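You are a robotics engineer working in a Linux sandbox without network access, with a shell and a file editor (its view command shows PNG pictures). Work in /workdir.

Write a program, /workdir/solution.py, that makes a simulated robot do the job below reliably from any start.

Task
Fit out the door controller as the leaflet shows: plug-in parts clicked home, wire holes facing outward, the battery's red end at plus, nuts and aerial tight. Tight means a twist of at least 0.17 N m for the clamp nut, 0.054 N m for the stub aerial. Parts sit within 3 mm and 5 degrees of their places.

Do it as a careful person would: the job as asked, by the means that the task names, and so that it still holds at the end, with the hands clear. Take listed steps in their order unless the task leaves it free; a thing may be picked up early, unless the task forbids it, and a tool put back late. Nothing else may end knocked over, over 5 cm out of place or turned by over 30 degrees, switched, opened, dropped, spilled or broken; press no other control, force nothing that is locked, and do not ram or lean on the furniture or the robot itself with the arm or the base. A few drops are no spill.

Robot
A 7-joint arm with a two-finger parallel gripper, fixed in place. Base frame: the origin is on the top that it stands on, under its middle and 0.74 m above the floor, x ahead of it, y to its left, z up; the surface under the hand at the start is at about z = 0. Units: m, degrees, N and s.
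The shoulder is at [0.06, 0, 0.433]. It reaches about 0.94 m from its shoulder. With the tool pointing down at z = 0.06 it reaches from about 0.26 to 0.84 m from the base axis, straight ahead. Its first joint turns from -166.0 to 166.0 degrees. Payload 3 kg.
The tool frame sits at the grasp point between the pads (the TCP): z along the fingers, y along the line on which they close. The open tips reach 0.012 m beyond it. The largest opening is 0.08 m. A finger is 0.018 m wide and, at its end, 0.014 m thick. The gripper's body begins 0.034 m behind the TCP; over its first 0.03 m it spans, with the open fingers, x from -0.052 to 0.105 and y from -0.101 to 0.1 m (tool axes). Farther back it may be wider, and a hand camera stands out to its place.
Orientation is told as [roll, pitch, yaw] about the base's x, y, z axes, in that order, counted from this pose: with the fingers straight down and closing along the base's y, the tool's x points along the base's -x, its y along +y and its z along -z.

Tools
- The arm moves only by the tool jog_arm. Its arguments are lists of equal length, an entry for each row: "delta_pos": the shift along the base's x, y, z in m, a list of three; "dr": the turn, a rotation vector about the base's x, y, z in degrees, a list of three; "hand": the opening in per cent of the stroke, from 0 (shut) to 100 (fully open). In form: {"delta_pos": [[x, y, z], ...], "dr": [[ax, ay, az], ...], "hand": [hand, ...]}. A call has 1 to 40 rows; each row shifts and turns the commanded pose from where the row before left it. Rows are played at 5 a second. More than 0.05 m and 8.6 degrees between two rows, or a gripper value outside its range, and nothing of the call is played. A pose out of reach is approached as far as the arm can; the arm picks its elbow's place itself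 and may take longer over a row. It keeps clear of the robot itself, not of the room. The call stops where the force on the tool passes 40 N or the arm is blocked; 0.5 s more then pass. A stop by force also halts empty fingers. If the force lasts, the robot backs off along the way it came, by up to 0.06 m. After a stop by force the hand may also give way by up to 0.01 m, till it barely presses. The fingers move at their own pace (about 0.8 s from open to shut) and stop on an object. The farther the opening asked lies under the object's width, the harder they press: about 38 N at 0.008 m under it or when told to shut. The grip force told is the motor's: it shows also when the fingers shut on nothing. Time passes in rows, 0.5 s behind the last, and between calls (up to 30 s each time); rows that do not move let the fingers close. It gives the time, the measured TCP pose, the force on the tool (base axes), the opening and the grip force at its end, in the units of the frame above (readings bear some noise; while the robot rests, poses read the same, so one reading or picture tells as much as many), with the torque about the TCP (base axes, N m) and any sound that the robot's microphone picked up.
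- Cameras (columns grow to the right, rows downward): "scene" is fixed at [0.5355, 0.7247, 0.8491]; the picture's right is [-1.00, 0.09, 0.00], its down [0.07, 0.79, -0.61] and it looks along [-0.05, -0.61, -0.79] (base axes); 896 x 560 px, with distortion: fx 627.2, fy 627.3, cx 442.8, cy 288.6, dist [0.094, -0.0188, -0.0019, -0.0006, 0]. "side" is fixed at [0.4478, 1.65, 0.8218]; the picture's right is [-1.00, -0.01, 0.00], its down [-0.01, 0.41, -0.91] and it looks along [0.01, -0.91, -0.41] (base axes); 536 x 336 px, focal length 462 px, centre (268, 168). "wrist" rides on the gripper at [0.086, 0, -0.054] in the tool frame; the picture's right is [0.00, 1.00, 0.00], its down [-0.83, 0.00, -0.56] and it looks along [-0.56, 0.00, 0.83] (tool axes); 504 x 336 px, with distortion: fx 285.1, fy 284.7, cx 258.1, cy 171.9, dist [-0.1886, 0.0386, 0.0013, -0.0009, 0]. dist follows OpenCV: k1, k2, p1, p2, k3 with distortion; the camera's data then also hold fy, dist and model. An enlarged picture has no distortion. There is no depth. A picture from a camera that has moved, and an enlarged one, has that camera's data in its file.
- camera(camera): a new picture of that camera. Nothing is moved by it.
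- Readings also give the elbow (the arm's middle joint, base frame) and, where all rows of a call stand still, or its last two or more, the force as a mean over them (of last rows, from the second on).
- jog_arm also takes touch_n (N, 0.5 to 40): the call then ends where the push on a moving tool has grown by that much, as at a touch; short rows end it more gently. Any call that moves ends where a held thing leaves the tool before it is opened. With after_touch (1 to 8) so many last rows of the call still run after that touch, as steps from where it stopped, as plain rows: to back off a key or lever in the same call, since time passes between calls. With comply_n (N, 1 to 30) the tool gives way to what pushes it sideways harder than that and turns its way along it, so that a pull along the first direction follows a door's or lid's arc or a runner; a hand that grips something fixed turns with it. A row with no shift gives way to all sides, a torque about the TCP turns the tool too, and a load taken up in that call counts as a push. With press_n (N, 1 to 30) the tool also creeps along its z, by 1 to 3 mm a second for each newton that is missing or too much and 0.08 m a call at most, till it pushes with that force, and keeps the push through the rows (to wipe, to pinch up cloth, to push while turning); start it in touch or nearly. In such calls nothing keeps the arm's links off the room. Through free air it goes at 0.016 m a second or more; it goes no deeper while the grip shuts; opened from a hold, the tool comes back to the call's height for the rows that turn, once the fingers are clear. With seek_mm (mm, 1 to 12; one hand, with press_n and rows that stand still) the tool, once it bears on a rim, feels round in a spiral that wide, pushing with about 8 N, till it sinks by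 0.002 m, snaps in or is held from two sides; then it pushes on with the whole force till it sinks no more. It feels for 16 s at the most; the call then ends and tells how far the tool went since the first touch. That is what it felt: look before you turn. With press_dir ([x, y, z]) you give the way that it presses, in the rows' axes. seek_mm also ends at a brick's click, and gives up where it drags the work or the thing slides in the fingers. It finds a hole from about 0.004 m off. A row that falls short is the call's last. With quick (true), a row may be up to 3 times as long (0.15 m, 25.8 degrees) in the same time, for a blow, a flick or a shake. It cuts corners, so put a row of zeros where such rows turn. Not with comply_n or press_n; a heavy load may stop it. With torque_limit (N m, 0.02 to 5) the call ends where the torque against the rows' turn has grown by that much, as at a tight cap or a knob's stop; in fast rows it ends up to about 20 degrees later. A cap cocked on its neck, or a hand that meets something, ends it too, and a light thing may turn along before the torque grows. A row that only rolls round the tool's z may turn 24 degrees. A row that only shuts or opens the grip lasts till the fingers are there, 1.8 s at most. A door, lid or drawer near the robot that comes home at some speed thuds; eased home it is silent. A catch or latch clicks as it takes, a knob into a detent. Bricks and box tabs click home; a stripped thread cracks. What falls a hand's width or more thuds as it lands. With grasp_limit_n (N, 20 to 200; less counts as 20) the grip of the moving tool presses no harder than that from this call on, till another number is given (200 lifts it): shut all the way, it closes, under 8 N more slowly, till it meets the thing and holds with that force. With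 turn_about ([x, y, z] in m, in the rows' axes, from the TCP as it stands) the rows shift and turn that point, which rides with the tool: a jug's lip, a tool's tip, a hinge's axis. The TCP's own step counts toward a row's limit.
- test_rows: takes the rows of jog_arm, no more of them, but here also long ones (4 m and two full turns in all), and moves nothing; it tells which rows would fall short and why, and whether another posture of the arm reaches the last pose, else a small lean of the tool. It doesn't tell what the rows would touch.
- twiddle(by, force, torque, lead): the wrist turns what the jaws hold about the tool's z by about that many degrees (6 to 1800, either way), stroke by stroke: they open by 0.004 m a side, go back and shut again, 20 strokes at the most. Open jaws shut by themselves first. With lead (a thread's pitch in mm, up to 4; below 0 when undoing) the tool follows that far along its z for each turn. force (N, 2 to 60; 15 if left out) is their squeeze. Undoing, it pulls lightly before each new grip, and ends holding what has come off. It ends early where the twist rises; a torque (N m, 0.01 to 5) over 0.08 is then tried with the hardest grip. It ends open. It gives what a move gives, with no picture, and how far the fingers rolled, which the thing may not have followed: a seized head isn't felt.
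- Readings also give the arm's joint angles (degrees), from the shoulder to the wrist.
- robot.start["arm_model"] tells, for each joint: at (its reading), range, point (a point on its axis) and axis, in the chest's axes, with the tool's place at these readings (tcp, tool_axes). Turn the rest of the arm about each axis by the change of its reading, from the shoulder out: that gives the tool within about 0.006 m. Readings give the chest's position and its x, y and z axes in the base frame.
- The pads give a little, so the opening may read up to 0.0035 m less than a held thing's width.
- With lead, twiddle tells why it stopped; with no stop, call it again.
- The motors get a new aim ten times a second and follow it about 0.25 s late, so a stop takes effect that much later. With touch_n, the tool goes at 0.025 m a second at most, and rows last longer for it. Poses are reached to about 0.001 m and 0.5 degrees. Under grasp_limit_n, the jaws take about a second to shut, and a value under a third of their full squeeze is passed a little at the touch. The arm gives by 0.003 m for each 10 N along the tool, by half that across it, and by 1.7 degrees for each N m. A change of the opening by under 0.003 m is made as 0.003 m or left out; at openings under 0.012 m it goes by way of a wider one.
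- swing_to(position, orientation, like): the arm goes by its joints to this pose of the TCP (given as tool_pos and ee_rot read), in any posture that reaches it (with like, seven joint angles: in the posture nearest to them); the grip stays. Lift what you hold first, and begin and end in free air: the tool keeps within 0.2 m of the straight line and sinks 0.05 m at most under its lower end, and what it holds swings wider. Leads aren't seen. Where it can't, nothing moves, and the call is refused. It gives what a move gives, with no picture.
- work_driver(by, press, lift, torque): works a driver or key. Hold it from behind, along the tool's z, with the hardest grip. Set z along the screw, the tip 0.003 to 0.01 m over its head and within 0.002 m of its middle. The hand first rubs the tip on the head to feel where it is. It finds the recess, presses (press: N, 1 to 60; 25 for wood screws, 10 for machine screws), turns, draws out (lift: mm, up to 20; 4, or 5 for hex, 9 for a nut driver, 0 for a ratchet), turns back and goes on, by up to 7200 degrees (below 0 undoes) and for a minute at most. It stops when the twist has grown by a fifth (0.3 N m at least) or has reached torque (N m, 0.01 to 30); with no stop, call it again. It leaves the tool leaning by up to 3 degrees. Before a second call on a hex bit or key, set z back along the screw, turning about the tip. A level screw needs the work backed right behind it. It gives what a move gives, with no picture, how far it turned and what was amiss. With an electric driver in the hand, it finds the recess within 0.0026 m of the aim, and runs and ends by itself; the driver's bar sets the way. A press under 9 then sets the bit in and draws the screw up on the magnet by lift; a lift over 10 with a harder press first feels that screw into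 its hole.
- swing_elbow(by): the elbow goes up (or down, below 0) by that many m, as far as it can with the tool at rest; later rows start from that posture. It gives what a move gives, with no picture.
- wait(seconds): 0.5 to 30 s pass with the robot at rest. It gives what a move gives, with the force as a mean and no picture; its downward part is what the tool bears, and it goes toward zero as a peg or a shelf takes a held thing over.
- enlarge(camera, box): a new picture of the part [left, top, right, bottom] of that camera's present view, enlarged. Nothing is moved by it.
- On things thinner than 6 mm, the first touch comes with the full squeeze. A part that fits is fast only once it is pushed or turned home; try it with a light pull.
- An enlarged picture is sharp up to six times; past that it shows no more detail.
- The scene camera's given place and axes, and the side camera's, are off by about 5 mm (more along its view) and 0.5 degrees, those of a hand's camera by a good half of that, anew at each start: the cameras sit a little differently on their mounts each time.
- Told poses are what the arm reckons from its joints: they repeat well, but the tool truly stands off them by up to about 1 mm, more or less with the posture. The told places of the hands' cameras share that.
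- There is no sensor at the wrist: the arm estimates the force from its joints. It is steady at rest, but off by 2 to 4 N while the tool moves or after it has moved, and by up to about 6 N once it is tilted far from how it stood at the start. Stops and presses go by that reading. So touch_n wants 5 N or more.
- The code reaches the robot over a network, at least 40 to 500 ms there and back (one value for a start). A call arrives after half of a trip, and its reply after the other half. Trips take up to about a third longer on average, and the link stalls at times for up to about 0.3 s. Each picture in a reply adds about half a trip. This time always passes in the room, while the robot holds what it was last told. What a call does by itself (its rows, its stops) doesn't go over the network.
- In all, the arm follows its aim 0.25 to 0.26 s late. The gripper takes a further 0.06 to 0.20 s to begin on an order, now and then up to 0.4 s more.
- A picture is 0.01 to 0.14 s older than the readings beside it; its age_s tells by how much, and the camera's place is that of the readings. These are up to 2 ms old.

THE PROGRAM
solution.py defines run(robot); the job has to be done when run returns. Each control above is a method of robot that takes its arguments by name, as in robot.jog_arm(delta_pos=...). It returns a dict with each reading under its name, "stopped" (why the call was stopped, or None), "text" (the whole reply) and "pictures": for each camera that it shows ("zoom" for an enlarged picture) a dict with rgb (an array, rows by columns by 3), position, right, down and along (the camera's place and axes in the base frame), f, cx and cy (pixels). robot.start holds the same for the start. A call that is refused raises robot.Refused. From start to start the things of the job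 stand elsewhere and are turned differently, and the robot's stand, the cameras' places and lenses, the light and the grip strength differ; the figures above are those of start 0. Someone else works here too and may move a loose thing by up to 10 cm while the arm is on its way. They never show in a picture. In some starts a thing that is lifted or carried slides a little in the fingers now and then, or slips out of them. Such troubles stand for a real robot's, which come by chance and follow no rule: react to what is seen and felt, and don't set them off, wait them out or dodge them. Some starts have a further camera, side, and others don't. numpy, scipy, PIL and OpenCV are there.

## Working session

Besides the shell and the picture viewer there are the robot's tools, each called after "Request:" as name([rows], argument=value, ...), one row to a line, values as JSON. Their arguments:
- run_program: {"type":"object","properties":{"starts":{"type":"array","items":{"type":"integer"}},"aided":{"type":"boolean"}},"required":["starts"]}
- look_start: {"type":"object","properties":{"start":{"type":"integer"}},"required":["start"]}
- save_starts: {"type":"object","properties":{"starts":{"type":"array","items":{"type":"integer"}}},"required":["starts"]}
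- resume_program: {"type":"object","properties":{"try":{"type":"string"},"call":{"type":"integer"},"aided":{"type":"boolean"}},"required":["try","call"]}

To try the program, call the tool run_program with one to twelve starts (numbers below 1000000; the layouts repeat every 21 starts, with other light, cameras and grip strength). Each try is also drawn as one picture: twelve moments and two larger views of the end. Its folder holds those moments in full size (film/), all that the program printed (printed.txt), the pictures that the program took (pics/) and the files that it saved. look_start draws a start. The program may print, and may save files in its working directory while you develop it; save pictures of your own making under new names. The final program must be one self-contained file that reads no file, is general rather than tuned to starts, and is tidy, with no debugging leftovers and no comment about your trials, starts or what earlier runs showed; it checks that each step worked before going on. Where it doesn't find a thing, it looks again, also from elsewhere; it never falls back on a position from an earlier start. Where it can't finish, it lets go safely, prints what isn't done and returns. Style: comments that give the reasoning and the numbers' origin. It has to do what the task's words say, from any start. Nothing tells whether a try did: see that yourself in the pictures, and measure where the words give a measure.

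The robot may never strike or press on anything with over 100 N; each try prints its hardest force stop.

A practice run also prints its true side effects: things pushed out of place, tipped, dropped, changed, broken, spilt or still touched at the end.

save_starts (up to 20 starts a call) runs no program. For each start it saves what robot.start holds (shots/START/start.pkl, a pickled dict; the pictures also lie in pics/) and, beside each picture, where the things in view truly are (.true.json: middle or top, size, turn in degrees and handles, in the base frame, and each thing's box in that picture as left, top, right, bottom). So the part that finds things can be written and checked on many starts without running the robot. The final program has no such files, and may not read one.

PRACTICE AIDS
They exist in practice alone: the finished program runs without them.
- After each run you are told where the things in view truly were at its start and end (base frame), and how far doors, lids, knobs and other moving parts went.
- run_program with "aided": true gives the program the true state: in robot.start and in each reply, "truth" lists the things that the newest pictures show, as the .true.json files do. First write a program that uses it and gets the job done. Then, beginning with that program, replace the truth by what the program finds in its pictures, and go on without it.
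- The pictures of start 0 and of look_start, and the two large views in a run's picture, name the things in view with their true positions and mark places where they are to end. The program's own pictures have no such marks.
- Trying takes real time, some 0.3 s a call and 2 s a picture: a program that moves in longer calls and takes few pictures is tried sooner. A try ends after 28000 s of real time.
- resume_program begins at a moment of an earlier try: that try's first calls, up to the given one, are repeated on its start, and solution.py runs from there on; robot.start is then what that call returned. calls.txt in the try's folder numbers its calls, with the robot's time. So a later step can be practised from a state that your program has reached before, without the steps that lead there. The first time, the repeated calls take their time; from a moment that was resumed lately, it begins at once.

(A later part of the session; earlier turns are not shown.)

```bash
cd /workdir; wc runs/011_start12/out.txt runs/011_start0/out.txt; cut -c1-220 runs/011_start12/out.txt | head -190
```

```text
   777  17655  90179 runs/011_start12/out.txt
   985  22585 112447 runs/011_start0/out.txt
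  1762  40240 202626 total
1 1     jog {} [ 0.   0.  85.1] z 400.2 F [0.6, -1.4, 1.4] o 79.9  {"joints allow a turn about the tool's z of": [100.0, -270.0]}
8 13 match_board 0.79
10 17 match_board 0.77
57 64 survey 9 4
85 97 calibrate 7 [448.99 117.53  -0.25] -135.05 [ 3.2   2.02 -2.25 -0.02 -0.02  0.12] 11.0
85 97 bench 31
89 125   interpret d001 blue plug 2 score 551 lead 185 [0.8  0.93] [756.7 368.5  16.1] up [-0.  1.  0.] 1.7
93 132   interpret d002 green plug 2 score 637 lead 236 [0.7  0.79] [664.9 431.5  17.3] up [-0.02  0.99 -0.1 ] 2.4
97 140   interpret d003 purple fuse 2 score 277 lead 104 [0.84 0.74] [698.8 143.5   6.8] up [-0.    0.9  -0.43] 1.3
101 148   interpret d004 relay 2 score 486 lead 139 [0.76 0.45] [713.5 500.8  10.5] up [-0.  1. -0.] 1.2
106 158   interpret d005 relay 2 score -42 lead 65 [0.16 0.05] [245.3 -90.   17.8] up [ 0.66 -0.07  0.75] 1.4
110 166   interpret d006 relay 2 score 724 lead 221 [0.69 0.8 ] [735.2 173.   16.1] up [ 0.04  0.92 -0.38] 1.5
114 174   interpret d007 orange plug 2 score 407 lead 54 [0.75 0.73] [665.7 332.7  15.5] up [ 1.  0. -0.] 1.9
118 182   interpret d008 battery 2 score 2778 lead 999 [0.67 0.63] [283.1  -6.4  35.5] up [-0. -0.  1.] 2.6
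118 182   interpret d009 radio module 2 score -78 lead 5 [0.1 0.1] [286.4  16.   14.6] up [ 0.22  0.4  -0.89] 1.5
118 182   interpret d010 battery clamp 2 score 40 lead 27 [ 0.09 -0.02] [294.7  35.9  17.1] up [-0.04  0.85  0.52] 1.0
118 182   interpret d011 grey plug 2 score -148 lead 4 [ 0.11 -0.03] [283.4  20.9  15.2] up [ 0.26 -0.95 -0.2 ] 2.1
122 196   interpret d012 red fuse 2 score 301 lead 101 [0.77 0.8 ] [759.4 209.9  11. ] up [ 0.  1. -0.] 1.3
127 208   interpret d013 clamp nut 2 score 301 lead 85 [0.8  0.57] [ 198.4 -270.2    7.8] up [-0. -0.  1.] 1.0
131 215   interpret d014 clamp nut 2 score 371 lead 82 [0.66 0.81] [247.6 -91.1  15.8] up [-0.  0.  1.] 0.9
135 222   interpret d015 speech card 2 score -85 lead 79 [ 0.29 -0.81] [448.6 181.7  11.9] up [ 0.07 -0.23  0.97] 1.5
139 229   interpret d016 speech card 2 score 248 lead 318 [0.53 0.44] [650.1 185.3  24. ] up [ 0. -0.  1.] 1.5
144 240   interpret d017 battery clamp 2 score 42 lead 99 [ 0.3  -0.02] [ 349.3 -589.6    7. ] up [-0.41  0.86  0.31] 1.3
146 245   interpret d018 battery clamp 3 score 559 lead 9 [0.15 0.48] [ 367.9 -615.9    4.9] up [-0.15  0.36  0.92] 1.5
152 260   interpret d019 battery clamp 2 score -314 lead 42 [ 0.42 -0.54] [973.7  46.6   6.4] up [-0.01  0.99  0.15] 1.1
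157 271   interpret d020 radio module 2 score 53 lead 101 [0.25 0.08] [ 372.7 -573.5   11.1] up [-0.55  0.1   0.83] 1.6
161 279   interpret d021 radio module 2 score 255 lead 78 [0.27 0.43] [ 233.3 -544.4   10. ] up [-0.27 -0.48  0.84] 1.5
165 285   interpret d022 stub aerial 2 score -84 lead 33 [ 0.23 -0.17] [ 245.1 -558.3    7. ] up [-0.07  1.   -0.  ] 1.1
172 299   interpret d023 stub aerial 2 score -150 lead 97 [ 0.15 -0.27] [989.4   1.7   0.9] up [ 0.18  0.73 -0.66] 1.0
176 308   interpret d024 grey plug 2 score 258 lead 5 [0.3  0.59] [ 238.1 -543.    10.8] up [ 0.03 -0.32 -0.95] 2.2
180 315   interpret d025 grey plug 2 score 220 lead 122 [0.21 0.39] [ 357.7 -582.3    8.1] up [-0.  1.  0.] 2.3
184 322   interpret d026 battery clamp 2 score 778 lead 28 [0.41 0.6 ] [ 374.4 -565.2    1.4] up [-0.    0.08  1.  ] 1.2
186 326   interpret d027 battery clamp 3 score 469 lead 47 [0.26 0.3 ] [ 350.6 -588.4    6.3] up [-0.32 -0.42  0.85] 1.7
193 340   interpret d028 battery clamp 2 score 513 lead 30 [0.28 0.38] [1003.6   51.5   10.4] up [0.25 0.91 0.35] 1.1
198 348   interpret d029 battery clamp 2 score 246 lead 56 [ 0.23 -0.01] [991.7  36.8  11. ] up [0.05 0.92 0.39] 1.1
204 360   interpret d030 battery clamp 2 score 571 lead 153 [0.43 0.68] [ 227.6 -522.5    6.5] up [0.04 0.87 0.48] 1.1
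206 364   interpret d031 battery clamp 3 score 1038 lead 349 [0.25 0.64] [ 201.5 -542.9    1.7] up [-0.02 -0.4   0.92] 1.6
211 375   interpret d032 battery clamp 2 score -145 lead 5 [ 0.27 -0.18] [472.8 -54.8  12.6] up [0.5  0.29 0.82] 1.1
217 386   interpret d033 radio module 2 score 50 lead 2 [0.18 0.16] [ 372.7 -574.5    8.1] up [-0.3  -0.54  0.78] 1.5
221 394   interpret d034 radio module 2 score 274 lead 38 [0.33 0.4 ] [ 230.6 -539.3    7.1] up [-0.01 -0.6   0.8 ] 1.5
223 399   interpret d035 radio module 3 score 188 lead 2 [0.21 0.27] [ 227.6 -542.5    8.5] up [-0.02  0.49  0.87] 2.1
230 415   interpret d036 radio module 2 score -47 lead 70 [ 0.19 -0.12] [965.8  11.3  25.7] up [0.27 0.78 0.57] 1.5
235 426   interpret d037 radio module 2 score 112 lead 224 [ 0.76 -0.18] [488.2 -43.2  17.4] up [-0.  0.  1.] 1.5
237 431   interpret d038 radio module 3 score 268 lead 412 [ 0.7  -0.04] [488.2 -43.3  17.4] up [-0.  0.  1.] 2.5
237 431   interpret d039 battery clamp 3 score -117 lead 173 [ 0.26 -0.08] [494.4 -21.2  11.1] up [-0.48  0.3   0.83] 1.6
237 431   interpret d040 grey plug 3 score 11 lead 56 [ 0.43 -0.11] [488.1 -43.2  20.4] up [ 0.01  0.99 -0.14] 3.4
241 445   interpret d041 stub aerial 2 score -85 lead 16 [ 0.21 -0.12] [ 245.4 -550.8    7. ] up [ 0.56  0.83 -0.  ] 1.0
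248 460   interpret d042 stub aerial 2 score -218 lead 32 [ 0.2 -0.5] [989.4   1.7  28.5] up [0.14 0.45 0.88] 1.0
252 468   interpret d043 stub aerial 2 score -37 lead 53 [0.21 0.03] [ 361.  -594.     2.3] up [ 0.06  0.99 -0.09] 0.8
256 475   interpret d044 stub aerial 2 score 496 lead 518 [0.76 0.82] [ 304.3 -162.4   40.5] up [0. 0. 1.] 1.1
256 475   interpret d045 radio module 2 score -153 lead 35 [ 0.09 -0.04] [ 309.3 -157.6   31.9] up [ 0.99 -0.16  0.05] 1.3
256 475   interpret d046 battery clamp 2 score 258 lead 17 [0.3 0.2] [ 336.5 -201.3    7.3] up [-0.04  0.31  0.95] 1.0
256 475   interpret d047 grey plug 2 score -232 lead 28 [ 0.22 -0.42] [ 272.4 -193.6    8.1] up [-0.  1.  0.] 2.0
261 488   interpret d048 grey plug 2 score 409 lead 29 [0.28 0.69] [ 238.  -543.     8.7] up [-0.2   0.94 -0.28] 1.9
265 494   interpret d049 grey plug 2 score 93 lead 10 [0.25 0.29] [ 370.6 -568.     7.1] up [ 0.04 -0.23 -0.97] 2.2
272 510   interpret d050 grey plug 2 score -143 lead 20 [ 0.16 -0.13] [971.   21.5  -1.2] up [ 0.15  0.97 -0.2 ] 2.3
277 521   interpret d051 grey plug 2 score -98 lead 31 [ 0.2  -0.09] [990.2  63.9  14.1] up [ 0.45  0.27 -0.85] 2.2
282 532   interpret d052 grey plug 2 score -213 lead 9 [ 0.23 -0.36] [ 222.3 -203.    11.5] up [-0.11 -0.3   0.95] 2.5
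282 532 stock missing ['grey plug', 'battery clamp'] 102
282 532 PLAN red fuse up [ 0.  1. -0.] width 19.0 8 at [ 0.  13.7 11.4] lean -25 -25 stage [364. 294.] up [0. 1. 0.] 2.6
285 545    last_look d053 [-0.3 -0.7  0.1  0.4 -0.2 -0.2]
285 545      shares [0.89 0.89]
286 548     jog {} [-0.8 -0.8  0. ] z 83.5 F [0.5, -1.3, 0.2] o 26.9  {"joints allow a turn about the tool's z of": [220.0, -170.0]}
287 549     jog {} [  0.3   0.3 -43.7] z 40.7 F [0.9, -0.3, 0.9] o 26.9  {"joints allow a turn about the tool's z of": [220.0, -170.0]}
288 551     jog {'touch_n': 7} [ -0.2  -0.1 -15.9] z 24.8 F [0.2, -0.5, 0.8] o 26.9  {"joints allow a turn about the tool's z of": [220.0, -170.0]}
289 552     jog {} [0. 0. 0.] z 24.5 F [0.2, -0.5, 0.8] o 17.7  {'mean force': [0.16, -0.48, 0.7], "joints allow a turn about the tool's z of": [220.0, -170.0]}
290 554     jog {} [ 0.   0.  60.9] z 85.4 F [-0.3, -1.9, 1.0] o 17.7  {"joints allow a turn about the tool's z of": [210.0, -170.0]}
291 554    look_in_hand d054 [-0.3 -0.3  0.3  0.  -0.1  0.1]
291 554      shares [0.85 0.48]
294 561    look_in_hand d055 [-0.4  0.6 -0.1  0.4  0.  -0.2]
294 561      shares [0.8  0.16]
295 562     jog {} [-0.2 -0.7  0. ] z 85.5 F [0.6, -0.9, 0.9] o 17.7  {"joints allow a turn about the tool's z of": [360.0, -30.0]}
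296 564     jog {} [ -0.1   0.5 -64.3] z 20.8 F [0.2, -1.2, 1.4] o 17.7  {"joints allow a turn about the tool's z of": [360.0, -30.0]}
297 566     jog {'touch_n': 5} [-0.1  0.3 -5.1] z 16.2 F [-0.2, -1.4, 1.9] o 17.7 stopped in row 3: the force on the tool changed by as much a {"joints allow a turn about the tool's z of": [360.0, -30.0], 'stopped in row
298 568     jog {} [0. 0. 0.] z 16.2 F [0.1, -1.4, 1.7] o 26.9  {'mean force': [-0.08, -1.38, 1.81], "joints allow a turn about the tool's z of": [360.0, -30.0]}
299 570     jog {} [ 0.   0.  67.6] z 84.2 F [1.5, -1.6, 0.7] o 26.9  {"joints allow a turn about the tool's z of": [360.0, -30.0]}
303 574   interpret d056 red fuse 2 score 302 lead 139 [0.76 0.8 ] [364.5 284.3   3. ] up [-0.  1. -0.] 1.3
303 574 PLAN red fuse up [-0.  1. -0.] width 19.0 8 at [ 0.  13.1 20.3] lean 45 -45 SEAT 0.9
304 579     jog {} [0. 0. 0.] z 122.3 F [-0.5, -0.5, 1.6] o 79.9  {'mean force': [-0.63, -0.52, 1.54], "joints allow a turn about the tool's z of": [340.0, -70.0]}
307 586    last_look d057 [-0.3 -0.5  0.3 -0.5  0.  -0.6]
307 586      shares [0.9  0.28]
308 588     jog {} [-0.  -0.4  0. ] z 83.7 F [-0.2, -0.5, 1.0] o 26.9  {"joints allow a turn about the tool's z of": [190.0, -220.0]}
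309 590     jog {} [ -0.7  -0.2 -52.5] z 31.0 F [1.0, -0.6, 0.7] o 26.9  {"joints allow a turn about the tool's z of": [200.0, -220.0]}
310 592     jog {'touch_n': 7} [  0.7   0.4 -14.8] z 16.7 F [0.5, -0.1, 0.8] o 26.9  {"joints allow a turn about the tool's z of": [200.0, -260.0]}
311 593     jog {} [0. 0. 0.] z 16.9 F [0.5, -0.1, 1.0] o 17.7  {'mean force': [0.42, -0.05, 0.87], "joints allow a turn about the tool's z of": [200.0, -260.0]}
312 595     jog {} [ 0.   0.  68.7] z 85.1 F [0.4, 0.4, 0.8] o 17.7  {"joints allow a turn about the tool's z of": [190.0, -220.0]}
313 595    look_in_hand d058 [ 0.1 -0.2  0.5  0.   0.1  0.1]
313 595      shares [0.92 0.19]
315 599   REFUSED swing_to it found no way there; nothing moved
315 599 TROUBLE in seat the arm refused a swing: it found no way there; nothing moved
316 601     jog {} [0. 0. 0.] z 185.6 F [1.3, -1.9, 1.0] o 26.9  {'mean force': [1.24, -1.95, 1.04], "joints allow a turn about the tool's z of": [130.0, -290.0], 'heard': 'thud'}
317 602     jog {} [ 0.  0. 30.] z 215.8 F [1.6, -0.9, -0.6] o 26.9  {"joints allow a turn about the tool's z of": [120.0, -290.0]}
326 613   interpret d059 red fuse 2 score -55 lead 31 [ 0.48 -0.68] [799.7 624.8  12. ] up [ 0.03  0.56 -0.83] 1.3
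330 620   interpret d060 red fuse 2 score -53 lead 20 [ 0.37 -0.76] [838.6 585.1  10.1] up [-0.42  0.32 -0.85] 1.3
376 663 survey 9 4
380 677   interpret d061 red fuse 2 score 285 lead 120 [0.79 0.71] [498.5 316.2  11. ] up [-0.  1. -0.] 1.3
380 677 PLAN red fuse up [-0.  1. -0.] width 19.0 8 at [ 0.  12.9 18.7] lean 50 -40 SEAT 1.0
381 682     jog {} [0. 0. 0.] z 123.8 F [2.0, -2.1, 1.6] o 79.6  {'mean force': [2.02, -2.04, 1.48], "joints allow a turn about the tool's z of": [90.0, -310.0]}
384 686    last_look d062 [ 0.2 -0.2  0.2  0.  -0.  -0.1]
384 686      shares [0.91 0.91]
385 688     jog {} [-0.1 -0.   0. ] z 83.5 F [0.4, -0.2, 1.8] o 26.9  {"joints allow a turn about the tool's z of": [100.0, -280.0]}
386 689     jog {} [ -0.   -0.  -44.5] z 38.8 F [0.9, 0.0, 0.7] o 26.9  {"joints allow a turn about the tool's z of": [100.0, -280.0]}
387 691     jog {'touch_n': 7} [  0.2   0.2 -14.8] z 24.3 F [0.1, -0.5, 1.4] o 26.9  {"joints allow a turn about the tool's z of": [100.0, -280.0]}
388 692     jog {} [0. 0. 0.] z 23.9 F [0.2, -0.2, 1.2] o 18.0  {'mean force': [0.3, -0.21, 1.2], "joints allow a turn about the tool's z of": [100.0, -280.0]}
389 694     jog {} [ 0.   0.  60.8] z 84.9 F [0.9, -1.0, 1.4] o 18.0  {"joints allow a turn about the tool's z of": [90.0, -280.0]}
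390 694    look_in_hand d063 [0.2 0.4 0.8 0.2 0.6 0.2]
390 694      shares [0.89 0.78]
395 706     jog {} [ -0.5   0.4 -59.7] z 53.7 F [1.1, -1.4, 2.7] o 18.0  {"joints allow a turn about the tool's z of": [80.0, -360.0]}
396 706    look_in_hand d064 [-2.2  0.7 -0.   1.5  1.2  0.1]
396 706      shares [ 0.82 -0.53]
398 706    line_up d065 [-0.4 -0.3 -0.1  0.1 -0.1  0. ]
399 709     jog {} [ 1.9 -1.3 -6.2] z 48.2 F [0.9, -2.2, 2.6] o 18.0  {"joints allow a turn about the tool's z of": [80.0, -360.0]}
400 711     jog {'touch_n': 8} [ -0.2   0.1 -11.4] z 45.8 F [2.0, -2.2, 2.6] o 18.0 stopped in row 4: the force on the tool changed by as much a {"joints allow a turn about the tool's z of": [80.0, -360.0], 'stopped in r
401 714     jog {'touch_n': 30} [ -0.1   0.8 -16. ] z 37.6 F [-8.4, 2.3, 25.6] o 18.4  {"joints allow a turn about the tool's z of": [160.0, -360.0]}
402 716     jog {} [0. 0. 0.] z 37.5 F [1.5, -1.6, 2.1] o 23.1  {'mean force': [1.58, -1.75, 2.18], "joints allow a turn about the tool's z of": [80.0, -360.0]}
403 718     jog {} [ 0.   0.  76.4] z 106.0 F [0.4, -0.6, 2.2] o 23.1  {"joints allow a turn about the tool's z of": [70.0, -360.0]}
403 718 FITTED red fuse cpu 159 real 1340
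403 718 PLAN none purple fuse 1.5
403 718 PLAN none purple fuse 0.6
403 718 FAILED purple fuse cpu 162 real 1343
412 731   interpret d066 grey plug 2 score 85 lead 35 [0.42 0.19] [133.4 372.2   7.6] up [-0.13 -0.83 -0.54] 1.3
414 736   interpret d067 grey plug 3 score 407 lead 83 [0.27 0.55] [123.4 388.    8.7] up [0.09 0.97 0.24] 2.1
418 743   interpret d068 grey plug 2 score 142 lead 13 [0.29 0.33] [ 47.7 278.3   8.5] up [-0.43 -0.05 -0.9 ] 1.4
464 786 survey 9 3
469 799   interpret d069 grey plug 2 score 463 lead 46 [0.3  0.74] [ 521.  -427.    11.1] up [-0.19  0.97 -0.15] 1.4
473 806   interpret d070 grey plug 2 score 417 lead 18 [0.31 0.66] [ 409.3 -547.4    8.1] up [-0.07  0.92 -0.38] 1.5
475 810   interpret d071 grey plug 3 score 675 lead 37 [0.33 0.7 ] [ 400.6 -553.6    8.1] up [-0.  1. -0.] 2.6
477 816   interpret d072 grey plug 4 score 540 lead 53 [0.3 0.5] [ 381.7 -570.     2.5] up [ 0.19  0.98 -0.03] 2.8
481 826   interpret d073 grey plug 2 score 174 lead 34 [0.38 0.27] [ 521.4 -415.5    8.1] up [ 0. -1.  0.] 1.5
483 831   interpret d074 grey plug 3 score 161 lead 20 [0.34 0.27] [ 514.6 -420.1   11.7] up [ 0.13  0.17 -0.98] 2.4
485 840   interpret d075 grey plug 4 score 157 lead 5 [0.21 0.24] [ 533.2 -438.8   14. ] up [ 0.27 -0.09  0.96] 4.3
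489 849   interpret d076 grey plug 2 score 230 lead 36 [0.2  0.49] [ 509.6 -438.2    1.7] up [ 0.    1.   -0.01] 2.2
493 856   interpret d077 grey plug 2 score 62 lead 20 [0.2  0.27] [ 444.  -501.4    8.1] up [-0.21  0.43 -0.88] 2.3
540 911 survey 9 4
546 928   interpret d078 grey plug 2 score 466 lead 54 [0.48 0.69] [ 492.3 -443.1    6.4] up [-0.04  1.    0.01] 2.6
548 934   interpret d079 grey plug 3 score 407 lead 51 [0.32 0.57] [ 472.7 -462.3    8.1] up [0. 1. 0.] 3.5
550 940   interpret d080 grey plug 4 score 555 lead 14 [0.3  0.62] [ 477.  -467.1    3.1] up [-0.1   0.87 -0.48] 3.8
554 950   interpret d081 grey plug 2 score -129 lead 39 [ 0.09 -0.12] [ 545.7 -407.1   10.9] up [-0.29  0.31  0.9 ] 2.2
558 956   interpret d082 grey plug 2 score -95 lead 21 [ 0.12 -0.1 ] [ 526.5 -425.4    9.7] up [0.06 0.41 0.91] 2.1
562 963   interpret d083 grey plug 2 score 271 lead 3 [0.12 0.6 ] [ 423.4 -529.1   -2.1] up [0.27 0.96 0.  ] 2.1
566 970   interpret d084 grey plug 2 score 288 lead 32 [0.15 0.64] [ 412.2 -553.    15.9] up [-0.18  0.61 -0.77] 2.0
566 970 TROUBLE in find_again the grey plug is not to be found
567 974     jog {} [0. 0. 0.] z 127.2 F [0.8, -1.4, 0.3] o 27.2  {'mean force': [0.8, -1.34, 0.48], "joints allow a turn about the tool's z of": [300.0, -70.0]}
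568 976     jog {} [ 0.  0. 30.] z 156.8 F [0.1, -1.7, 0.2] o 27.2  {"joints allow a turn about the tool's z of": [300.0, -80.0]}
578 989   interpret d085 grey plug 2 score -189 lead 43 [ 0.14 -0.29] [ 214.1 -207.1   13.5] up [-0.65 -0.47  0.6 ] 2.3
582 997   interpret d086 grey plug 2 score 82 lead 18 [0.22 0.29] [ -29.1 -273.6    9. ] up [-0.03  0.64 -0.77] 2.2
630 1050 survey 9 4
636 1067   interpret d087 grey plug 2 score 90 lead 6 [0.18 0.24] [ 414.2 -538.1    9.8] up [-0.62  0.79  0.03] 2.3
640 1074   interpret d088 grey plug 2 score 245 lead 4 [0.18 0.58] [ 581.  -366.3    2.5] up [ 0.15  0.96 -0.24] 2.0
644 1081   interpret d089 grey plug 2 score 171 lead 7 [0.24 0.34] [ 367.9 -579.8    7.7] up [ 0.54  0.74 -0.39] 2.1
648 1088   interpret d090 grey plug 2 score 47 lead 36 [0.09 0.25] [ 398.5 -555.     4.2] up [-0.03  0.98 -0.21] 2.3
652 1096   interpret d091 grey plug 2 score 247 lead 25 [0.22 0.53] [ 563.7 -381.5    4.4] up [0.03 0.97 0.24] 2.1
698 1143 survey 9 4
705 1161   interpret d092 grey plug 2 score -132 lead 1 [0.04 0.01] [ 563.6 -399.7    1.5] up [-0.18  0.96  0.2 ] 2.1
709 1168   interpret d093 grey plug 2 score 171 lead 58 [0.24 0.48] [ 493.6 -451.9    9.3] up [ 0.01 -0.63 -0.78] 2.1
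713 1175   interpret d094 grey plug 2 score 260 lead 70 [0.23 0.54] [ 531.7 -413.6    4.4] up [0.03 0.97 0.22] 2.1
720 1190   interpret d095 grey plug 2 score 12 lead 52 [0.09 0.17] [989.3  39.2   8.3] up [0.06 0.97 0.22] 2.2
724 1198   interpret d096 grey plug 2 score 159 lead 26 [0.24 0.44] [ 476.3 -468.5    7.7] up [ 0.1  -0.62 -0.78] 2.1
724 1198 TROUBLE in find_again the grey plug is not to be found
725 1202     jog {} [0. 0. 0.] z 126.8 F [1.2, -1.9, 0.0] o 27.2  {'mean force': [0.82, -2.07, 0.06], "joints allow a turn about the tool's z of": [280.0, -110.0]}
726 1204     jog {} [ 0.  0. 30.] z 156.6 F [-0.1, -1.1, 0.1] o 27.2  {"joints allow a turn about the tool's z of": [280.0, -110.0]}
736 1217   interpret d097 grey plug 2 score 136 lead 19 [0.36 0.13] [378.6 611.    8.1] up [ 0. -1. -0.] 2.3
738 1222   interpret d098 grey plug 3 score 145 lead 108 [0.31 0.16] [361.7 602.4   8.2] up [ 0.16 -0.74 -0.66] 3.2
740 1228   interpret d099 grey plug 4 score 161 lead 31 [0.21 0.24] [359.9 604.7   7.2] up [ 0.26 -0.89 -0.37] 4.4
744 1238   interpret d100 grey plug 2 score 372 lead 2 [0.5  0.44] [397.1 632.4   7.8] up [-0.    0.95 -0.3 ] 2.3
746 1244   interpret d101 grey plug 3 score 402 lead 46 [0.31 0.43] [391.6 635.2  11.7] up [-0.    0.99 -0.16] 3.2
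748 1249   interpret d102 grey plug 4 score 340 lead 92 [0.3  0.27] [390.5 637.2   8.1] up [-0.  1.  0.] 4.4
795 1300 survey 9 4
800 1316   interpret d103 grey plug 2 score 116 lead 5 [0.26 0.22] [142.7 375.9  11.2] up [ 0.04 -1.    0.03] 2.4
806 1329   interpret d104 grey plug 2 score 344 lead 9 [0.42 0.4 ] [ 514.8 -423.4    8.1] up [ 0. -1. -0.] 2.4
808 1334   interpret d105 grey plug 3 score 417 lead 13 [0.35 0.31] [ 511.3 -427.2    8.1] up [-0. -1. -0.] 3.4
810 1343   interpret d106 grey plug 4 score 310 lead 10 [0.25 0.3 ] [ 527.1 -424.2    7.8] up [-0.07 -0.98  0.18] 4.9
814 1354   interpret d107 grey plug 2 score 223 lead 51 [0.21 0.5 ] [ 577.  -368.2    4.2] up [0.03 0.97 0.23] 2.2
818 1361   interpret d108 grey plug 2 score 262 lead 14 [0.22 0.53] [ 391.4 -549.5    0.5] up [-0.17  0.93 -0.33] 2.3
822 1368   interpret d109 grey plug 2 score -76 lead 24 [ 0.21 -0.07] [ 429.9 -518.3   10.3] up [ 0.07  0.81 -0.59] 2.1
868 1415 survey 9 3
875 1432   interpret d110 grey plug 2 score -107 lead 12 [ 0.12 -0.04] [ 559.5 -403.4   14.4] up [ 0.23 -0.62 -0.75] 2.2
879 1440   interpret d111 grey plug 2 score 116 lead 17 [0.17 0.42] [ 491.6 -451.     5. ] up [0.09 0.7  0.71] 2.1
883 1446   interpret d112 grey plug 2 score 227 lead 39 [0.22 0.5 ] [ 529.6 -417.5    5.7] up [0.24 0.95 0.2 ] 2.1
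887 1453   interpret d113 grey plug 2 score 131 lead 5 [0.22 0.39] [ 475.4 -463.6    6.4] up [ 0.19 -0.66 -0.73] 2.1
894 1468   interpret d114 grey plug 2 score -5 lead 21 [0.16 0.29] [990.1  52.9   9.1] up [ 0.09 -0.4  -0.91] 2.0
894 1468 TROUBLE in find_again the grey plug is not to be found
895 1472     jog {} [0. 0. 0.] z 236.7 F [1.1, -2.2, 0.3] o 27.2  {'mean force': [1.19, -2.31, 0.37], "joints allow a turn about the tool's z of": [290.0, -60.0]}
896 1473     jog {} [ 0.  0. 30.] z 266.7 F [0.9, -1.9, 1.5] o 27.2  {"joints allow a turn about the tool's z of": [290.0, -60.0]}
906 1486   interpret d115 grey plug 2 score -225 lead 9 [ 0.31 -0.4 ] [ 220.4 -204.9   10.2] up [-0.05  1.    0.05] 2.1
910 1494   interpret d116 grey plug 2 score 112 lead 33 [0.24 0.31] [ -28.6 -274.7    9.9] up [ 0.03  0.69 -0.72] 2.3
958 1550 survey 9 4
964 1566   interpret d117 grey plug 2 score 281 lead 11 [0.13 0.65] [ 577.6 -362.3   -4.9] up [0.27 0.96 0.09] 2.1
968 1573   interpret d118 grey plug 2 score 59 lead 3 [0.21 0.25] [ 413.9 -533.     9.5] up [-0.33  0.62 -0.71] 2.2
972 1580   interpret d119 grey plug 2 score 143 lead 8 [0.21 0.43] [ 363.9 -578.5    6.6] up [0.12 0.68 0.72] 2.2
```

```bash
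cd /workdir; cat src/b_models.py src/f_arm.py
```

```text
# ---------------------------------------------------------------- what the things look like
#
# All sizes are in mm, measured from enlarged pictures. A part's origin is the middle of its underside, z up.
# The board's frame has its origin on the table under the middle of the chassis, x along the board towards the
# battery tray and y towards the leaflet; "outward" for the wire holes is -y, and the tray's plus label is at +y.

BOARD_TOP, PLATE_TOP, PCB_TOP, BATTERY_TOP = 8.0, 12.0, 19.6, 52.0
HALF_TURN, FLIP = pose(R=turn(Z, 180)), pose(np.array([0, 0, 10]) * MM, turn(X, 180))


class Kind:
    """One sort of part: its shape, how it can be held and how it is fixed.

    grip is the block that the pads may take (size x, size y, from z, to z), across the axes in `across`; on a round
    part it is a narrow strip, since a pad touches that along a line.
    same lists the turns that leave the part as it was; rests lists the directions that can point up when it lies still.
    """

    def __init__(self, name, pieces, paint, fixing, grip, across, same, rests):
        self.name, self.shape, self.paint, self.fixing = name, Shape(pieces), paint, fixing
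        self.grip, self.across, self.same, self.rests = np.array(grip) * MM, across, same, rests
        self.pale = np.ptp(COLOURS[paint]) < 0.1


def plug(paint, ways):
    pieces = [box(0, 0, 7.5 * ways, 16, 8.4, 24.4, paint, 1), box(0, 0, 7.5 * ways, 9, 0, 8.4, paint, 1)]
    for x in 7.5 * (np.arange(ways) - (ways - 1) / 2):
        pieces += [box(x, -8, 5.7, 0.4, 11.3, 19.5, 'black'), lathe(x, 2.1, [(2.1, 24.4), (2.1, 25.05)], 'tin', 12)]
    return Kind(f'{paint} plug', pieces, paint, 'click', (7.5 * ways, 16, 8.4, 24.4), (X, Y), [pose()], (Z, Y, -Y, X, -X, -Z))


def fuse(paint):
    pieces = [box(0, 0, 19, 6.1, 8, 21, paint, 1)] + [box(x, 0, 4.6, 1.4, 0, 8, 'tin', 0.3) for x in (-4.65, 4.65)]
    return Kind(f'{paint} fuse', pieces, paint, 'click', (19, 6.1, 8, 21), (X, Y), TWO_WAYS, (Z, Y, X, -Z))


TWO_WAYS = [pose(), HALF_TURN]
ALL_ROUND = [pose(R=turn(Z, a)) for a in range(0, 360, 15)]
RED_FUSE, PURPLE_FUSE = fuse('red'), fuse('purple')
GREY_PLUG, BLUE_PLUG, GREEN_PLUG, ORANGE_PLUG = plug('grey', 5), plug('blue', 3), plug('green', 4), plug('orange', 2)
RELAY = Kind('relay', [box(0, 0, 28, 21, 0, 8, 'black', 1), box(0, 0, 28, 21, 8, 32, 'yellow', 1)],
             'yellow', 'click', (28, 21, 8, 32), (X, Y), TWO_WAYS, (Z, Y, X, -Z))
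RADIO = Kind('radio module',
             [box(0, 0, 34, 12, 0, 8, 'black', 1), box(0, 0, 40, 26, 8, 9.6, 'red', 0.3), box(0, 0, 38, 25, 9.6, 18.7, 'tin', 1)],
             'tin', 'click', (40, 26, 8, 18.7), (X, Y), TWO_WAYS, (Z, -Z, Y, X))
CARD = Kind('speech card', [box(0, 0, 44, 1.6, 0, 32, 'navy', 0.3)] + [box(x, 0, 16, 5.5, 12, 29, 'black', 1) for x in (-10.5, 10.5)],
            'navy', 'click', (37, 5.5, 12, 29), (Y,), TWO_WAYS, (Z, Y))
BATTERY = Kind('battery',
               [box(0, 0, 43, 97, 0, 46, 'black', 1), box(0, 0, 43, 97, 46, BATTERY_TOP, 'black', 1),
                box(0, 36, 34, 20, 52, 52.2, 'red'), box(0, -36, 34, 20, 52, 52.2, 'grey')]
               + [box(0, y, 6, 10, 52, 55, 'tin', 0.5) for y in (-36, 36)],
               'black', 'lay', (43, 97, 0, BATTERY_TOP), (X,), [pose()], (Z, X, -X))
CLAMP = Kind('battery clamp',
             [box(0, 0, 90, 20, 0, 10, 'white')] + [lathe(x, 0, [(3.75, -0.05), (3.75, 10.05)], 'black', 16) for x in (-35, 35)],
             'white', 'lay', (90, 20, 0, 10), (Y,), TWO_WAYS + [FLIP, FLIP @ HALF_TURN], (Z, Y))
NUT = Kind('clamp nut', [lathe(0, 0, [(11.6, 5), (11.6, 15.5)], 'brass', 24), lathe(0, 0, [(7, 0), (7, 5)], 'brass', 24),
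                         lathe(0, 0, [(3.2, -0.05), (3.2, 0)], 'black', 16)],
           'brass', 'screw', (23.2, 6, 5, 15.5), (X,), ALL_ROUND, (Z, Y, -Z))
AERIAL = Kind('stub aerial',
              [lathe(0, 0, [(7, 0), (7, 10)], 'brass', 24), lathe(0, 0, [(7, 10), (7, 30), (4.6, 37)], 'black', 24),
               lathe(0, 0, [(4.6, 37), (4.6, 61.4), (3, 65)], 'black', 24)],
              'black', 'screw', (9.2, 6, 37, 62), (X,), ALL_ROUND, (Z, Y))

# The leaflet's steps in their order: the part, where its origin ends up, and how far above that it first meets its seat.
STEPS = [(RED_FUSE, (18, -8, PCB_TOP), 7.7), (PURPLE_FUSE, (-20, -8, PCB_TOP), 7.7),
         (GREY_PLUG, (13.25, -56, PCB_TOP), 7.8), (BLUE_PLUG, (-35.75, -56, PCB_TOP), 7.8),
         (GREEN_PLUG, (-81, -56, PCB_TOP), 7.8), (ORANGE_PLUG, (-122.5, -56, PCB_TOP), 7.8),
         (RELAY, (-114, -8, PCB_TOP), 6.6), (RELAY, (-68, -8, PCB_TOP), 6.6),
         (RADIO, (-43, 50, PCB_TOP), 7.8), (CARD, (-105, 50, PCB_TOP), 7.7),
         (BATTERY, (90, 0, PLATE_TOP), 14.0), (CLAMP, (90, 0, PLATE_TOP + BATTERY_TOP), 20.0),
         (NUT, (55, 0, 74.0), 10.0), (NUT, (125, 0, 74.0), 10.0), (AERIAL, (17, 52, 25.7), 7.3)]


def chassis_pieces():
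    pieces = [box(0, 0, 280, 160, BOARD_TOP, PLATE_TOP, 'steel'), box(-48, 0, 176, 146, 18, PCB_TOP, 'pcb')]
    pieces += [box(0, y, 280, 2, PLATE_TOP, 18, 'steel') for y in (-79, 79)]
    # The print on the circuit board: chips with their white outlines, fixing holes, and the fuses' colour marks.
    for x, y, side in ((-90, 22, 13), (-30, 19, 9), (-55, -34, 7), (0, -32, 7)):
        pieces += [box(x, y, side + 2.3, side + 2.3, PCB_TOP, 19.65, 'white'), box(x, y, side, side, PCB_TOP, 19.7, 'black')]
    for x, y in itertools.product((-132, 36), (-69, 69)):
        pieces += [lathe(x, y, [(r, PCB_TOP), (r, z)], paint, 16) for r, z, paint in ((2.8, 19.65, 'brass'), (1.75, 19.7, 'black'))]
    pieces += [box(x, -17, 16.2, 4.2, PCB_TOP, 19.65, paint) for x, paint in ((-20, 'purple'), (18, 'red'))]
    pieces += [box(90, y, 30, 16, PLATE_TOP, 12.3, paint) for y, paint in ((64, 'red'), (-64, 'black'))]
    # Each socket is 0.3 mm wider on every side than what goes into it.
    for x, y, size_x, size_y, wall, top, paint in (
            (-122.5, -56, 15.6, 9.6, 2.2, 27.4, 'orange'), (-81, -56, 30.6, 9.6, 2.2, 27.4, 'green'),
            (-35.75, -56, 23.1, 9.6, 2.2, 27.4, 'blue'), (13.25, -56, 38.1, 9.6, 2.2, 27.4, 'grey'),
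            (-114, -8, 28.6, 21.6, 2.2, 26.2, 'black'), (-68, -8, 28.6, 21.6, 2.2, 26.2, 'black'),
            (-20, -8, 15.1, 2.3, 3.1, 27.3, 'black'), (18, -8, 15.1, 2.3, 3.1, 27.3, 'black'),
            (-105, 50, 44.6, 2.2, 3.2, 27.3, 'white'), (-43, 50, 34.6, 12.6, 2.2, 27.4, 'black')):
        pieces += pocket(x, y, size_x, size_y, wall, PCB_TOP, top, 1.0, paint)
    pieces += pocket(90, 0, 44.4, 98.4, 3, PLATE_TOP, 26, 2.0, 'black')
    pieces += [lathe(x, 0, [(3, PLATE_TOP), (3, 82.5), (1.7, 84)], 'steel') for x in (55, 125)]
    return pieces + [lathe(17, 52, [(5.6, PCB_TOP), (5.6, 25.7)], 'brass', 6), lathe(17, 52, [(2.9, 25.7), (2.9, 31.5), (1.7, 33)], 'brass')]


def board_pieces():
    """The kit board with its label, its empty nests and the stops at the chassis' corners."""
    pieces = [box(0, 20, 800, 270, 0, BOARD_TOP, 'board'), box(-347, -103.5, 96, 14, BOARD_TOP, 8.05, 'dark')]
    for x, y, size_x, size_y, top in (
            (-345, 95, 29.2, 22.2, 13.3), (-270, 95, 29.2, 22.2, 13.3), (-345, 5, 23.7, 10.2, 13.3), (-260, 5, 16.2, 10.2, 13.3),
            (-345, -55, 31.2, 10.2, 13.3), (-260, -55, 38.7, 10.2, 13.3), (200, 100, 35.2, 13.2, 13.3),
            (-195, 5, 15.0, 2.2, 15.3), (-195, -55, 15.0, 2.2, 15.3), (-190, 95, 44.6, 2.2, 15.3)):
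        pieces += pocket(x, y, size_x, size_y, 3.2, BOARD_TOP, top, 0.3, 'dark')
    for sx, sy in itertools.product((-1, 1), repeat=2):
        pieces += [box(sx * 145, sy * 74, 8, 30, BOARD_TOP, 18, 'dark', 1), box(sx * 134, sy * 85, 30, 8, BOARD_TOP, 18, 'dark', 1)]
    return pieces


CHASSIS = Shape(chassis_pieces(), 3 * MM)
BOARD = Shape(board_pieces(), 3 * MM)
# A sheet that leans back on its foot; the origin is the middle of its lower edge.
LEAFLET = Shape([Piece(np.array([(x, y, z) for x in (-210, 210) for y, z in ((0, 0), (150, 265), (193, 0))], float), 'board')], 6 * MM)
# The slab that carries the arm, and the post on it (base frame).
PEDESTAL = Shape([box(-26, 43, 347, 348, 70, 102, 'black'), lathe(-145, 160, [(45, 102), (45, 1200)], 'black', 8)], 20 * MM)

# The hand in the tool's frame. Camera axes are columns: right, down, along.
CAMERA = pose((0.086, 0, -0.054), np.array([[0, 1, 0], [-0.8264, 0, -0.5631], [-0.5631, 0, 0.8264]]).T)
HAND = Shape([Piece(np.array([(sx * x, sy * 102, z) for x, z in ((17, -34), (22, -64), (32, -100), (32, -126))
                              for sx in (-1, 1) for sy in (-1, 1)], float), 'white'),
              box(-41, 0, 22, 32, -80, -44, 'black'),
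              Piece(11.8 * CORNERS @ CAMERA[:3, :3].T + [91.3, 0, -64.3], 'black'),
              Piece(np.vstack([5 * CORNERS + [85, 0, -68], 5 * CORNERS + [25, 0, -100]]), 'black')], 20 * MM)
# The finger on the +y side, its pad at y = 0.
FINGER = Shape([Piece(np.array([(s * x, y, z) for s in (-1, 1) for x, y, z in (
    (9, 0, 12), (9, 14, 12), (9, 0, -7), (10.5, 27, -26), (10.5, 27, -36), (10.5, 8, -36))], float), 'black')], 20 * MM)
HAND_SKIN = np.vstack([piece.rim(spacing * MM) for piece, spacing in zip(HAND.pieces, (14, 9, 9, 9))])
HAND_OUTLINE = np.vstack([HAND.pieces[0].rim(0.09), HAND.pieces[1].corners[::2], HAND.pieces[2].corners])
FINGER_SKIN = FINGER.pieces[0].rim(4 * MM)


def fingers(opening, points):
    """Points of one finger, set on both fingers at this opening."""
    points = points + Y * opening / 2
    return np.vstack([points, points * [1, -1, 1]])


# ---------------------------------------------------------------- moving and taking pictures

class Trouble(Exception):
    """A step did not go as planned."""


STROKE = 0.08


class Arm:
    """The robot's controls in terms of poses, with the latest readings."""

    def __init__(self, robot):
        self.robot, self.joints = robot, Joints(robot.start)
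        self.read(robot.start)
        self.asked = self.opening
        lens = robot.start['pictures']['wrist']
        self.lens = np.array([[lens['f'], 0, lens['cx']], [0, lens.get('fy', lens['f']), lens['cy']], [0, 0, 1]])
        self.distortion, self.frame = np.array(lens.get('dist', np.zeros(5)), float), np.array(lens['rgb'].shape[1::-1])
        self.mount = inv(self.T) @ self.told_camera(lens)
        self.correction = pose()
        self.load = np.zeros((0, 3))

    @staticmethod
    def told_camera(picture):
        U, _, V = np.linalg.svd(np.array([picture['right'], picture['down'], picture['along']]).T)
        return pose(picture['position'], U @ V)

    def read(self, reply):
        self.reply = reply
        self.T = pose(reply['tool_pos'], Rotation.from_euler('xyz', reply['ee_rot'], degrees=True).as_matrix() @ DOWN)
        self.q, self.opening, self.force = np.array(reply['joint angles']), reply['opening'], np.array(reply['ft_force'])
        return reply

    def rows(self, steps, **options):
        """Plays rows of (shift, turn in radians) at the opening last asked for."""
        steps = np.asarray(steps, float)
        hand = float(np.clip(100 * self.asked / STROKE, 0, 100))
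        return self.read(self.robot.jog_arm(delta_pos=steps[:, :3].tolist(), dr=np.degrees(steps[:, 3:]).tolist(),
                                            hand=[hand] * len(steps), **options))

    def slide(self, T, speed=0.1, **options):
        """A straight move. Gives why it stopped early, or None."""
        step = difference(T, self.T)
        # Five rows a second, and at most 6 degrees in a row.
        count = int(np.clip(np.ceil(max(np.linalg.norm(step[:3]) * 5 / speed, np.degrees(np.linalg.norm(step[3:])) / 6)), 1, 40))
        return self.rows([step / count] * count, **options)['stopped']

    def jaws(self, opening, **options):
        self.asked = opening
        self.rows([np.zeros(6)], **options)

    def travel(self, room, T, q):
        """Through free air to the TCP pose T, in the posture q."""
        load = np.vstack([fingers(self.opening, FINGER_SKIN[::3]), self.load])
        way = room.route(self.q, q, load)
        if way is None:
            raise Trouble('no free way for the arm')
        for k, posture in enumerate(way):
            goal = T if k == len(way) - 1 else self.joints.chain(posture)[0]
            angles = Rotation.from_matrix(goal[:3, :3] @ DOWN).as_euler('xyz', degrees=True)
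            try:
                self.read(self.robot.swing_to(position=goal[:3, 3].tolist(), orientation=angles.tolist(), like=posture.tolist()))
            except self.robot.Refused as refusal:
                raise Trouble(f'the arm refused a swing: {refusal}') from None
            if self.reply['stopped']:
                raise Trouble(f'stopped on the way: {self.reply["stopped"]}')

    def pixel(self, point):
        """Where a point lies in the wrist camera's raw picture, and its distance along the view."""
        c = apply(inv(self.T @ self.mount @ self.correction), point)
        if c[2] < 0.02 or np.hypot(c[0], c[1]) > 1.3 * c[2]:
            return np.full(2, -1.0), c[2]
        return cv2.projectPoints(c[None], np.zeros(3), np.zeros(3), self.lens, self.distortion)[0].ravel(), c[2]

    def photo(self, point, radius):
        """An enlarged picture of a ball round a point."""
        centre, distance = self.pixel(point)
        # Past six times an enlargement shows no more.
        size = self.frame * np.clip(2 * radius * self.lens[1, 1] / max(distance, 0.02) / self.frame[1], 1 / 6, 1)
        return self.enlarge(np.clip(centre - size / 2, 0, self.frame - size), size)

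    def quarters(self):
        """All that the wrist camera sees, in four pictures that overlap a little."""
        return [self.enlarge(0.46 * self.frame * corner, 0.54 * self.frame) for corner in itertools.product((0, 1), repeat=2)]

    def enlarge(self, corner, size):
        box = np.r_[corner, corner + size].round().astype(int).tolist()
        picture = self.robot.enlarge(camera='wrist', box=box)['pictures']['zoom']
        # The robot counts pixels from the picture's corner, this program from the first pixel's middle.
        view = View(picture['rgb'], picture['f'], [picture['cx'] - 0.5, picture['cy'] - 0.5], self.told_camera(picture))
        view.told, view.T = view.T, view.T @ self.correction
        view.blockers = [(FINGER, self.T @ side @ pose(Y * self.opening / 2)) for side in TWO_WAYS]
        return view

    def look_at(self, room, point, distance, earlier=(), apart_by=35.0, steepest=45.0, rolls=()):
        """Brings the wrist camera to face a point, from a direction at least `apart_by` degrees from the `earlier` ones.

        rolls are earlier directions of the picture's right, which the new one has to differ from. Tells whether it got there.
        """
        rays = [Z] + [turn(Z, a) @ turn(Y, tilt) @ Z for tilt in (20, 33, 45) if tilt <= steepest for a in range(0, 360, 30)]
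        rays = np.array([r for r in rays if all(r @ unit(e) < np.cos(np.radians(apart_by)) for e in earlier)]).reshape(-1, 3)
        cameras = []
        for far in distance * np.array([1.0, 1.25, 1.6]):
            # What stands beside the point must not hide the point's surroundings either.
            round_it = point + 0.015 * np.array([Z / 2, X, Y, -X, -Y])[:, None]
            clear = room.in_sight(point + far * rays, round_it).sum(0)
            for ray in rays[clear >= max(clear.max(initial=0) - 1, 2)]:
                right = unit(np.cross(Y, ray))
                facing = np.c_[right, np.cross(-ray, right), -ray]
                cameras += [pose(point + far * ray, facing @ spin(2, roll)) for roll in range(0, 360, 30)]
        cameras = np.array([c for c in cameras if all(c[:3, 0] @ r < 0.55 for r in rolls)]).reshape(-1, 4, 4)
        T = cameras @ inv(self.mount)
        free = (room.gap(T, np.vstack([HAND_OUTLINE, fingers(STROKE, FINGER.corners), self.load]), 15) > 0.04) & (T[:, 2, 2] < -0.4)
        T, cameras = T[free], cameras[free]
        q, cost = room.reach(T, self.q, 15.0)
        cost += 1.2 * (np.linalg.norm(cameras[:, :3, 3] - point, axis=1) / distance - 1)
        for k in np.argsort(cost)[:6]:
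            if np.isfinite(cost[k]):
                try:
                    self.travel(room, T[k], q[k])
                    return True
                except Trouble:
                    if self.reply['stopped']:
                        raise
        return False
```

```bash
cd /workdir; cat > lg.sh <<'E'
#!/bin/sh
# compact view of a log
sed -E "s/ *\{?\"joints allow a turn about the tool's z of\": \[[^]]*\],? ?//; s/'mean force': /mf/; s/stopped in row ([0-9]+): the force on the tool changed by as much a/TOUCH\1/; s/'stopped in row.*$//; s/  +/ /g; s/\{\}//; s/\[ /[/g" "$1"
E
chmod +x lg.sh; ./lg.sh runs/011_start12/out.txt | grep -n "FITTED\|FAILED\|TROUBLE\|REFUSED"; ./lg.sh runs/011_start0/out.txt | grep -n "FITTED\|FAILED\|TROUBLE\|REFUSED\|stock\|passed\|force on"
```

```text
89:315 599 REFUSED swing_to it found no way there; nothing moved
90:315 599 TROUBLE in seat the arm refused a swing: it found no way there; nothing moved
117:403 718 FITTED red fuse cpu 159 real 1340
120:403 718 FAILED purple fuse cpu 162 real 1343
142:566 970 TROUBLE in find_again the grey plug is not to be found
159:724 1198 TROUBLE in find_again the grey plug is not to be found
182:894 1468 TROUBLE in find_again the grey plug is not to be found
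199:1048 1698 TROUBLE in find_again the grey plug is not to be found
217:1208 1934 TROUBLE in find_again the grey plug is not to be found
237:1372 2180 TROUBLE in find_again the grey plug is not to be found
240:1374 2185 FAILED grey plug cpu 502 real 4014
272:1407 2254 TROUBLE in seat stopped on the way: the held thing left the tool; the commanded pose is now the measured one
289:1432 2297 REFUSED swing_to it found no way there; nothing moved
290:1432 2297 TROUBLE in seat the arm refused a swing: it found no way there; nothing moved
314:1463 2351 FITTED blue plug cpu 528 real 4343
354:1506 2432 FITTED green plug cpu 538 real 4506
394:1549 2511 FITTED orange plug cpu 547 real 4699
407:1560 2534 TROUBLE in seat stopped on the way: the held thing left the tool; the commanded pose is now the measured one
433:1596 2602 FITTED relay cpu 562 real 4923
481:1648 2700 TROUBLE in take stopped: stopped in row 5: the held thing left the tool; the commanded pose is now the measured one
505:1679 2750 FITTED relay cpu 577 real 5279
526:1700 2785 FITTED radio module cpu 582 real 5381
549:1719 2818 FITTED speech card cpu 584 real 5495
574:1740 2858 FITTED battery cpu 586 real 5592
667:1914 3135 TROUBLE in find_again the battery clamp is not to be found
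679:1927 3155 FAILED battery clamp cpu 637 real 6096
704:1948 3348 FITTED clamp nut cpu 648 real 6737
718:1959 3369 REFUSED swing_to it found no way there; nothing moved
719:1959 3369 TROUBLE in seat the arm refused a swing: it found no way there; nothing moved
752:1993 3572 FITTED clamp nut cpu 661 real 7328
777:2014 3685 FITTED stub aerial cpu 670 real 7717
55:239 407 stock missing ['grey plug'] 107
58:239 407 FAILED red fuse cpu 142 real 791
69:251 436 REFUSED swing_to it found no way there; nothing moved
70:251 436 TROUBLE in seat the arm refused a swing: it found no way there; nothing moved
85:273 463 REFUSED swing_to it found no way there; nothing moved
86:273 463 TROUBLE in seat the arm refused a swing: it found no way there; nothing moved
101:295 492 REFUSED swing_to it found no way there; nothing moved
102:295 492 TROUBLE in seat the arm refused a swing: it found no way there; nothing moved
117:318 522 REFUSED swing_to it found no way there; nothing moved
118:318 522 TROUBLE in seat the arm refused a swing: it found no way there; nothing moved
142:350 571 FITTED purple fuse cpu 163 real 1111
186:403 656 FITTED grey plug cpu 182 real 1300
218:439 719 REFUSED swing_to it found no way there; nothing moved
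219:439 719 TROUBLE in put the arm refused a swing: it found no way there; nothing moved
225:451 736 TROUBLE in take no free way for the arm
240:474 765 REFUSED swing_to it found no way there; nothing moved
241:474 765 TROUBLE in put the arm refused a swing: it found no way there; nothing moved
246:476 768 TROUBLE in find_again the blue plug is not to be found
261:497 805 REFUSED swing_to it found no way there; nothing moved
262:497 805 TROUBLE in seat the arm refused a swing: it found no way there; nothing moved
265:499 808 FAILED blue plug cpu 214 real 1587
286:520 843 FITTED green plug cpu 218 real 1670
326:562 910 FITTED orange plug cpu 228 real 1806
347:583 944 FITTED relay cpu 232 real 1888
364:599 970 jog  [0. 0. 0.] z 30.8 F [-0.7, -0.2, 8.2] o 31.7 stopped in row 1: the force on the tool passed its limit at {mf[-1.41, -3.07, 12.33],'stops so far': '1, the hardest at 107 N', 
417:646 1044 FITTED relay cpu 244 real 2252
432:657 1069 TROUBLE in seat stopped on the way: the held thing left the tool; the commanded pose is now the measured one
491:754 1197 REFUSED swing_to it found no way there; nothing moved
492:754 1197 TROUBLE in put the arm refused a swing: it found no way there; nothing moved
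564:907 1379 TROUBLE in find_again the radio module is not to be found
645:1073 1590 TROUBLE in find_again the radio module is not to be found
727:1232 1797 TROUBLE in find_again the radio module is not to be found
799:1381 1984 TROUBLE in find_again the radio module is not to be found
802:1383 1988 FAILED radio module cpu 475 real 4066
824:1402 2018 jog {'touch_n': 30} [0.3 0.2 -18.4] z 46.4 F [0.9, -0.8, 2.1] o 4.6 stopped in row 10: the force on the tool changed by as much'stops so far': '1, the hardest at 107 N', 
827:1404 2020 FITTED speech card cpu 477 real 4170
851:1424 2053 FITTED battery cpu 480 real 4240
864:1433 2066 TROUBLE in seat no free way for the arm
869:1435 2069 TROUBLE in find_again the battery clamp is not to be found
874:1437 2088 TROUBLE in find_again the battery clamp is not to be found
879:1439 2108 TROUBLE in find_again the battery clamp is not to be found
884:1441 2125 TROUBLE in find_again the battery clamp is not to be found
889:1443 2145 TROUBLE in find_again the battery clamp is not to be found
892:1445 2165 FAILED battery clamp cpu 569 real 4482
895:1446 2175 TROUBLE in take no free way for the arm
900:1448 2177 TROUBLE in find_again the clamp nut is not to be found
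905:1450 2196 TROUBLE in find_again the clamp nut is not to be found
910:1452 2215 TROUBLE in find_again the clamp nut is not to be found
915:1454 2234 TROUBLE in find_again the clamp nut is not to be found
920:1456 2254 TROUBLE in find_again the clamp nut is not to be found
923:1458 2274 FAILED clamp nut cpu 666 real 4732
926:1459 2282 TROUBLE in take no free way for the arm
931:1461 2285 TROUBLE in find_again the clamp nut is not to be found
936:1463 2304 TROUBLE in find_again the clamp nut is not to be found
941:1465 2322 TROUBLE in find_again the clamp nut is not to be found
946:1467 2341 TROUBLE in find_again the clamp nut is not to be found
951:1469 2359 TROUBLE in find_again the clamp nut is not to be found
954:1471 2378 FAILED clamp nut cpu 757 real 4967
957:1472 2387 TROUBLE in take no free way for the arm
962:1474 2390 TROUBLE in find_again the stub aerial is not to be found
967:1476 2405 TROUBLE in find_again the stub aerial is not to be found
972:1478 2419 TROUBLE in find_again the stub aerial is not to be found
977:1480 2435 TROUBLE in find_again the stub aerial is not to be found
982:1482 2450 TROUBLE in find_again the stub aerial is not to be found
985:1484 2465 FAILED stub aerial cpu 832 real 5182
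```

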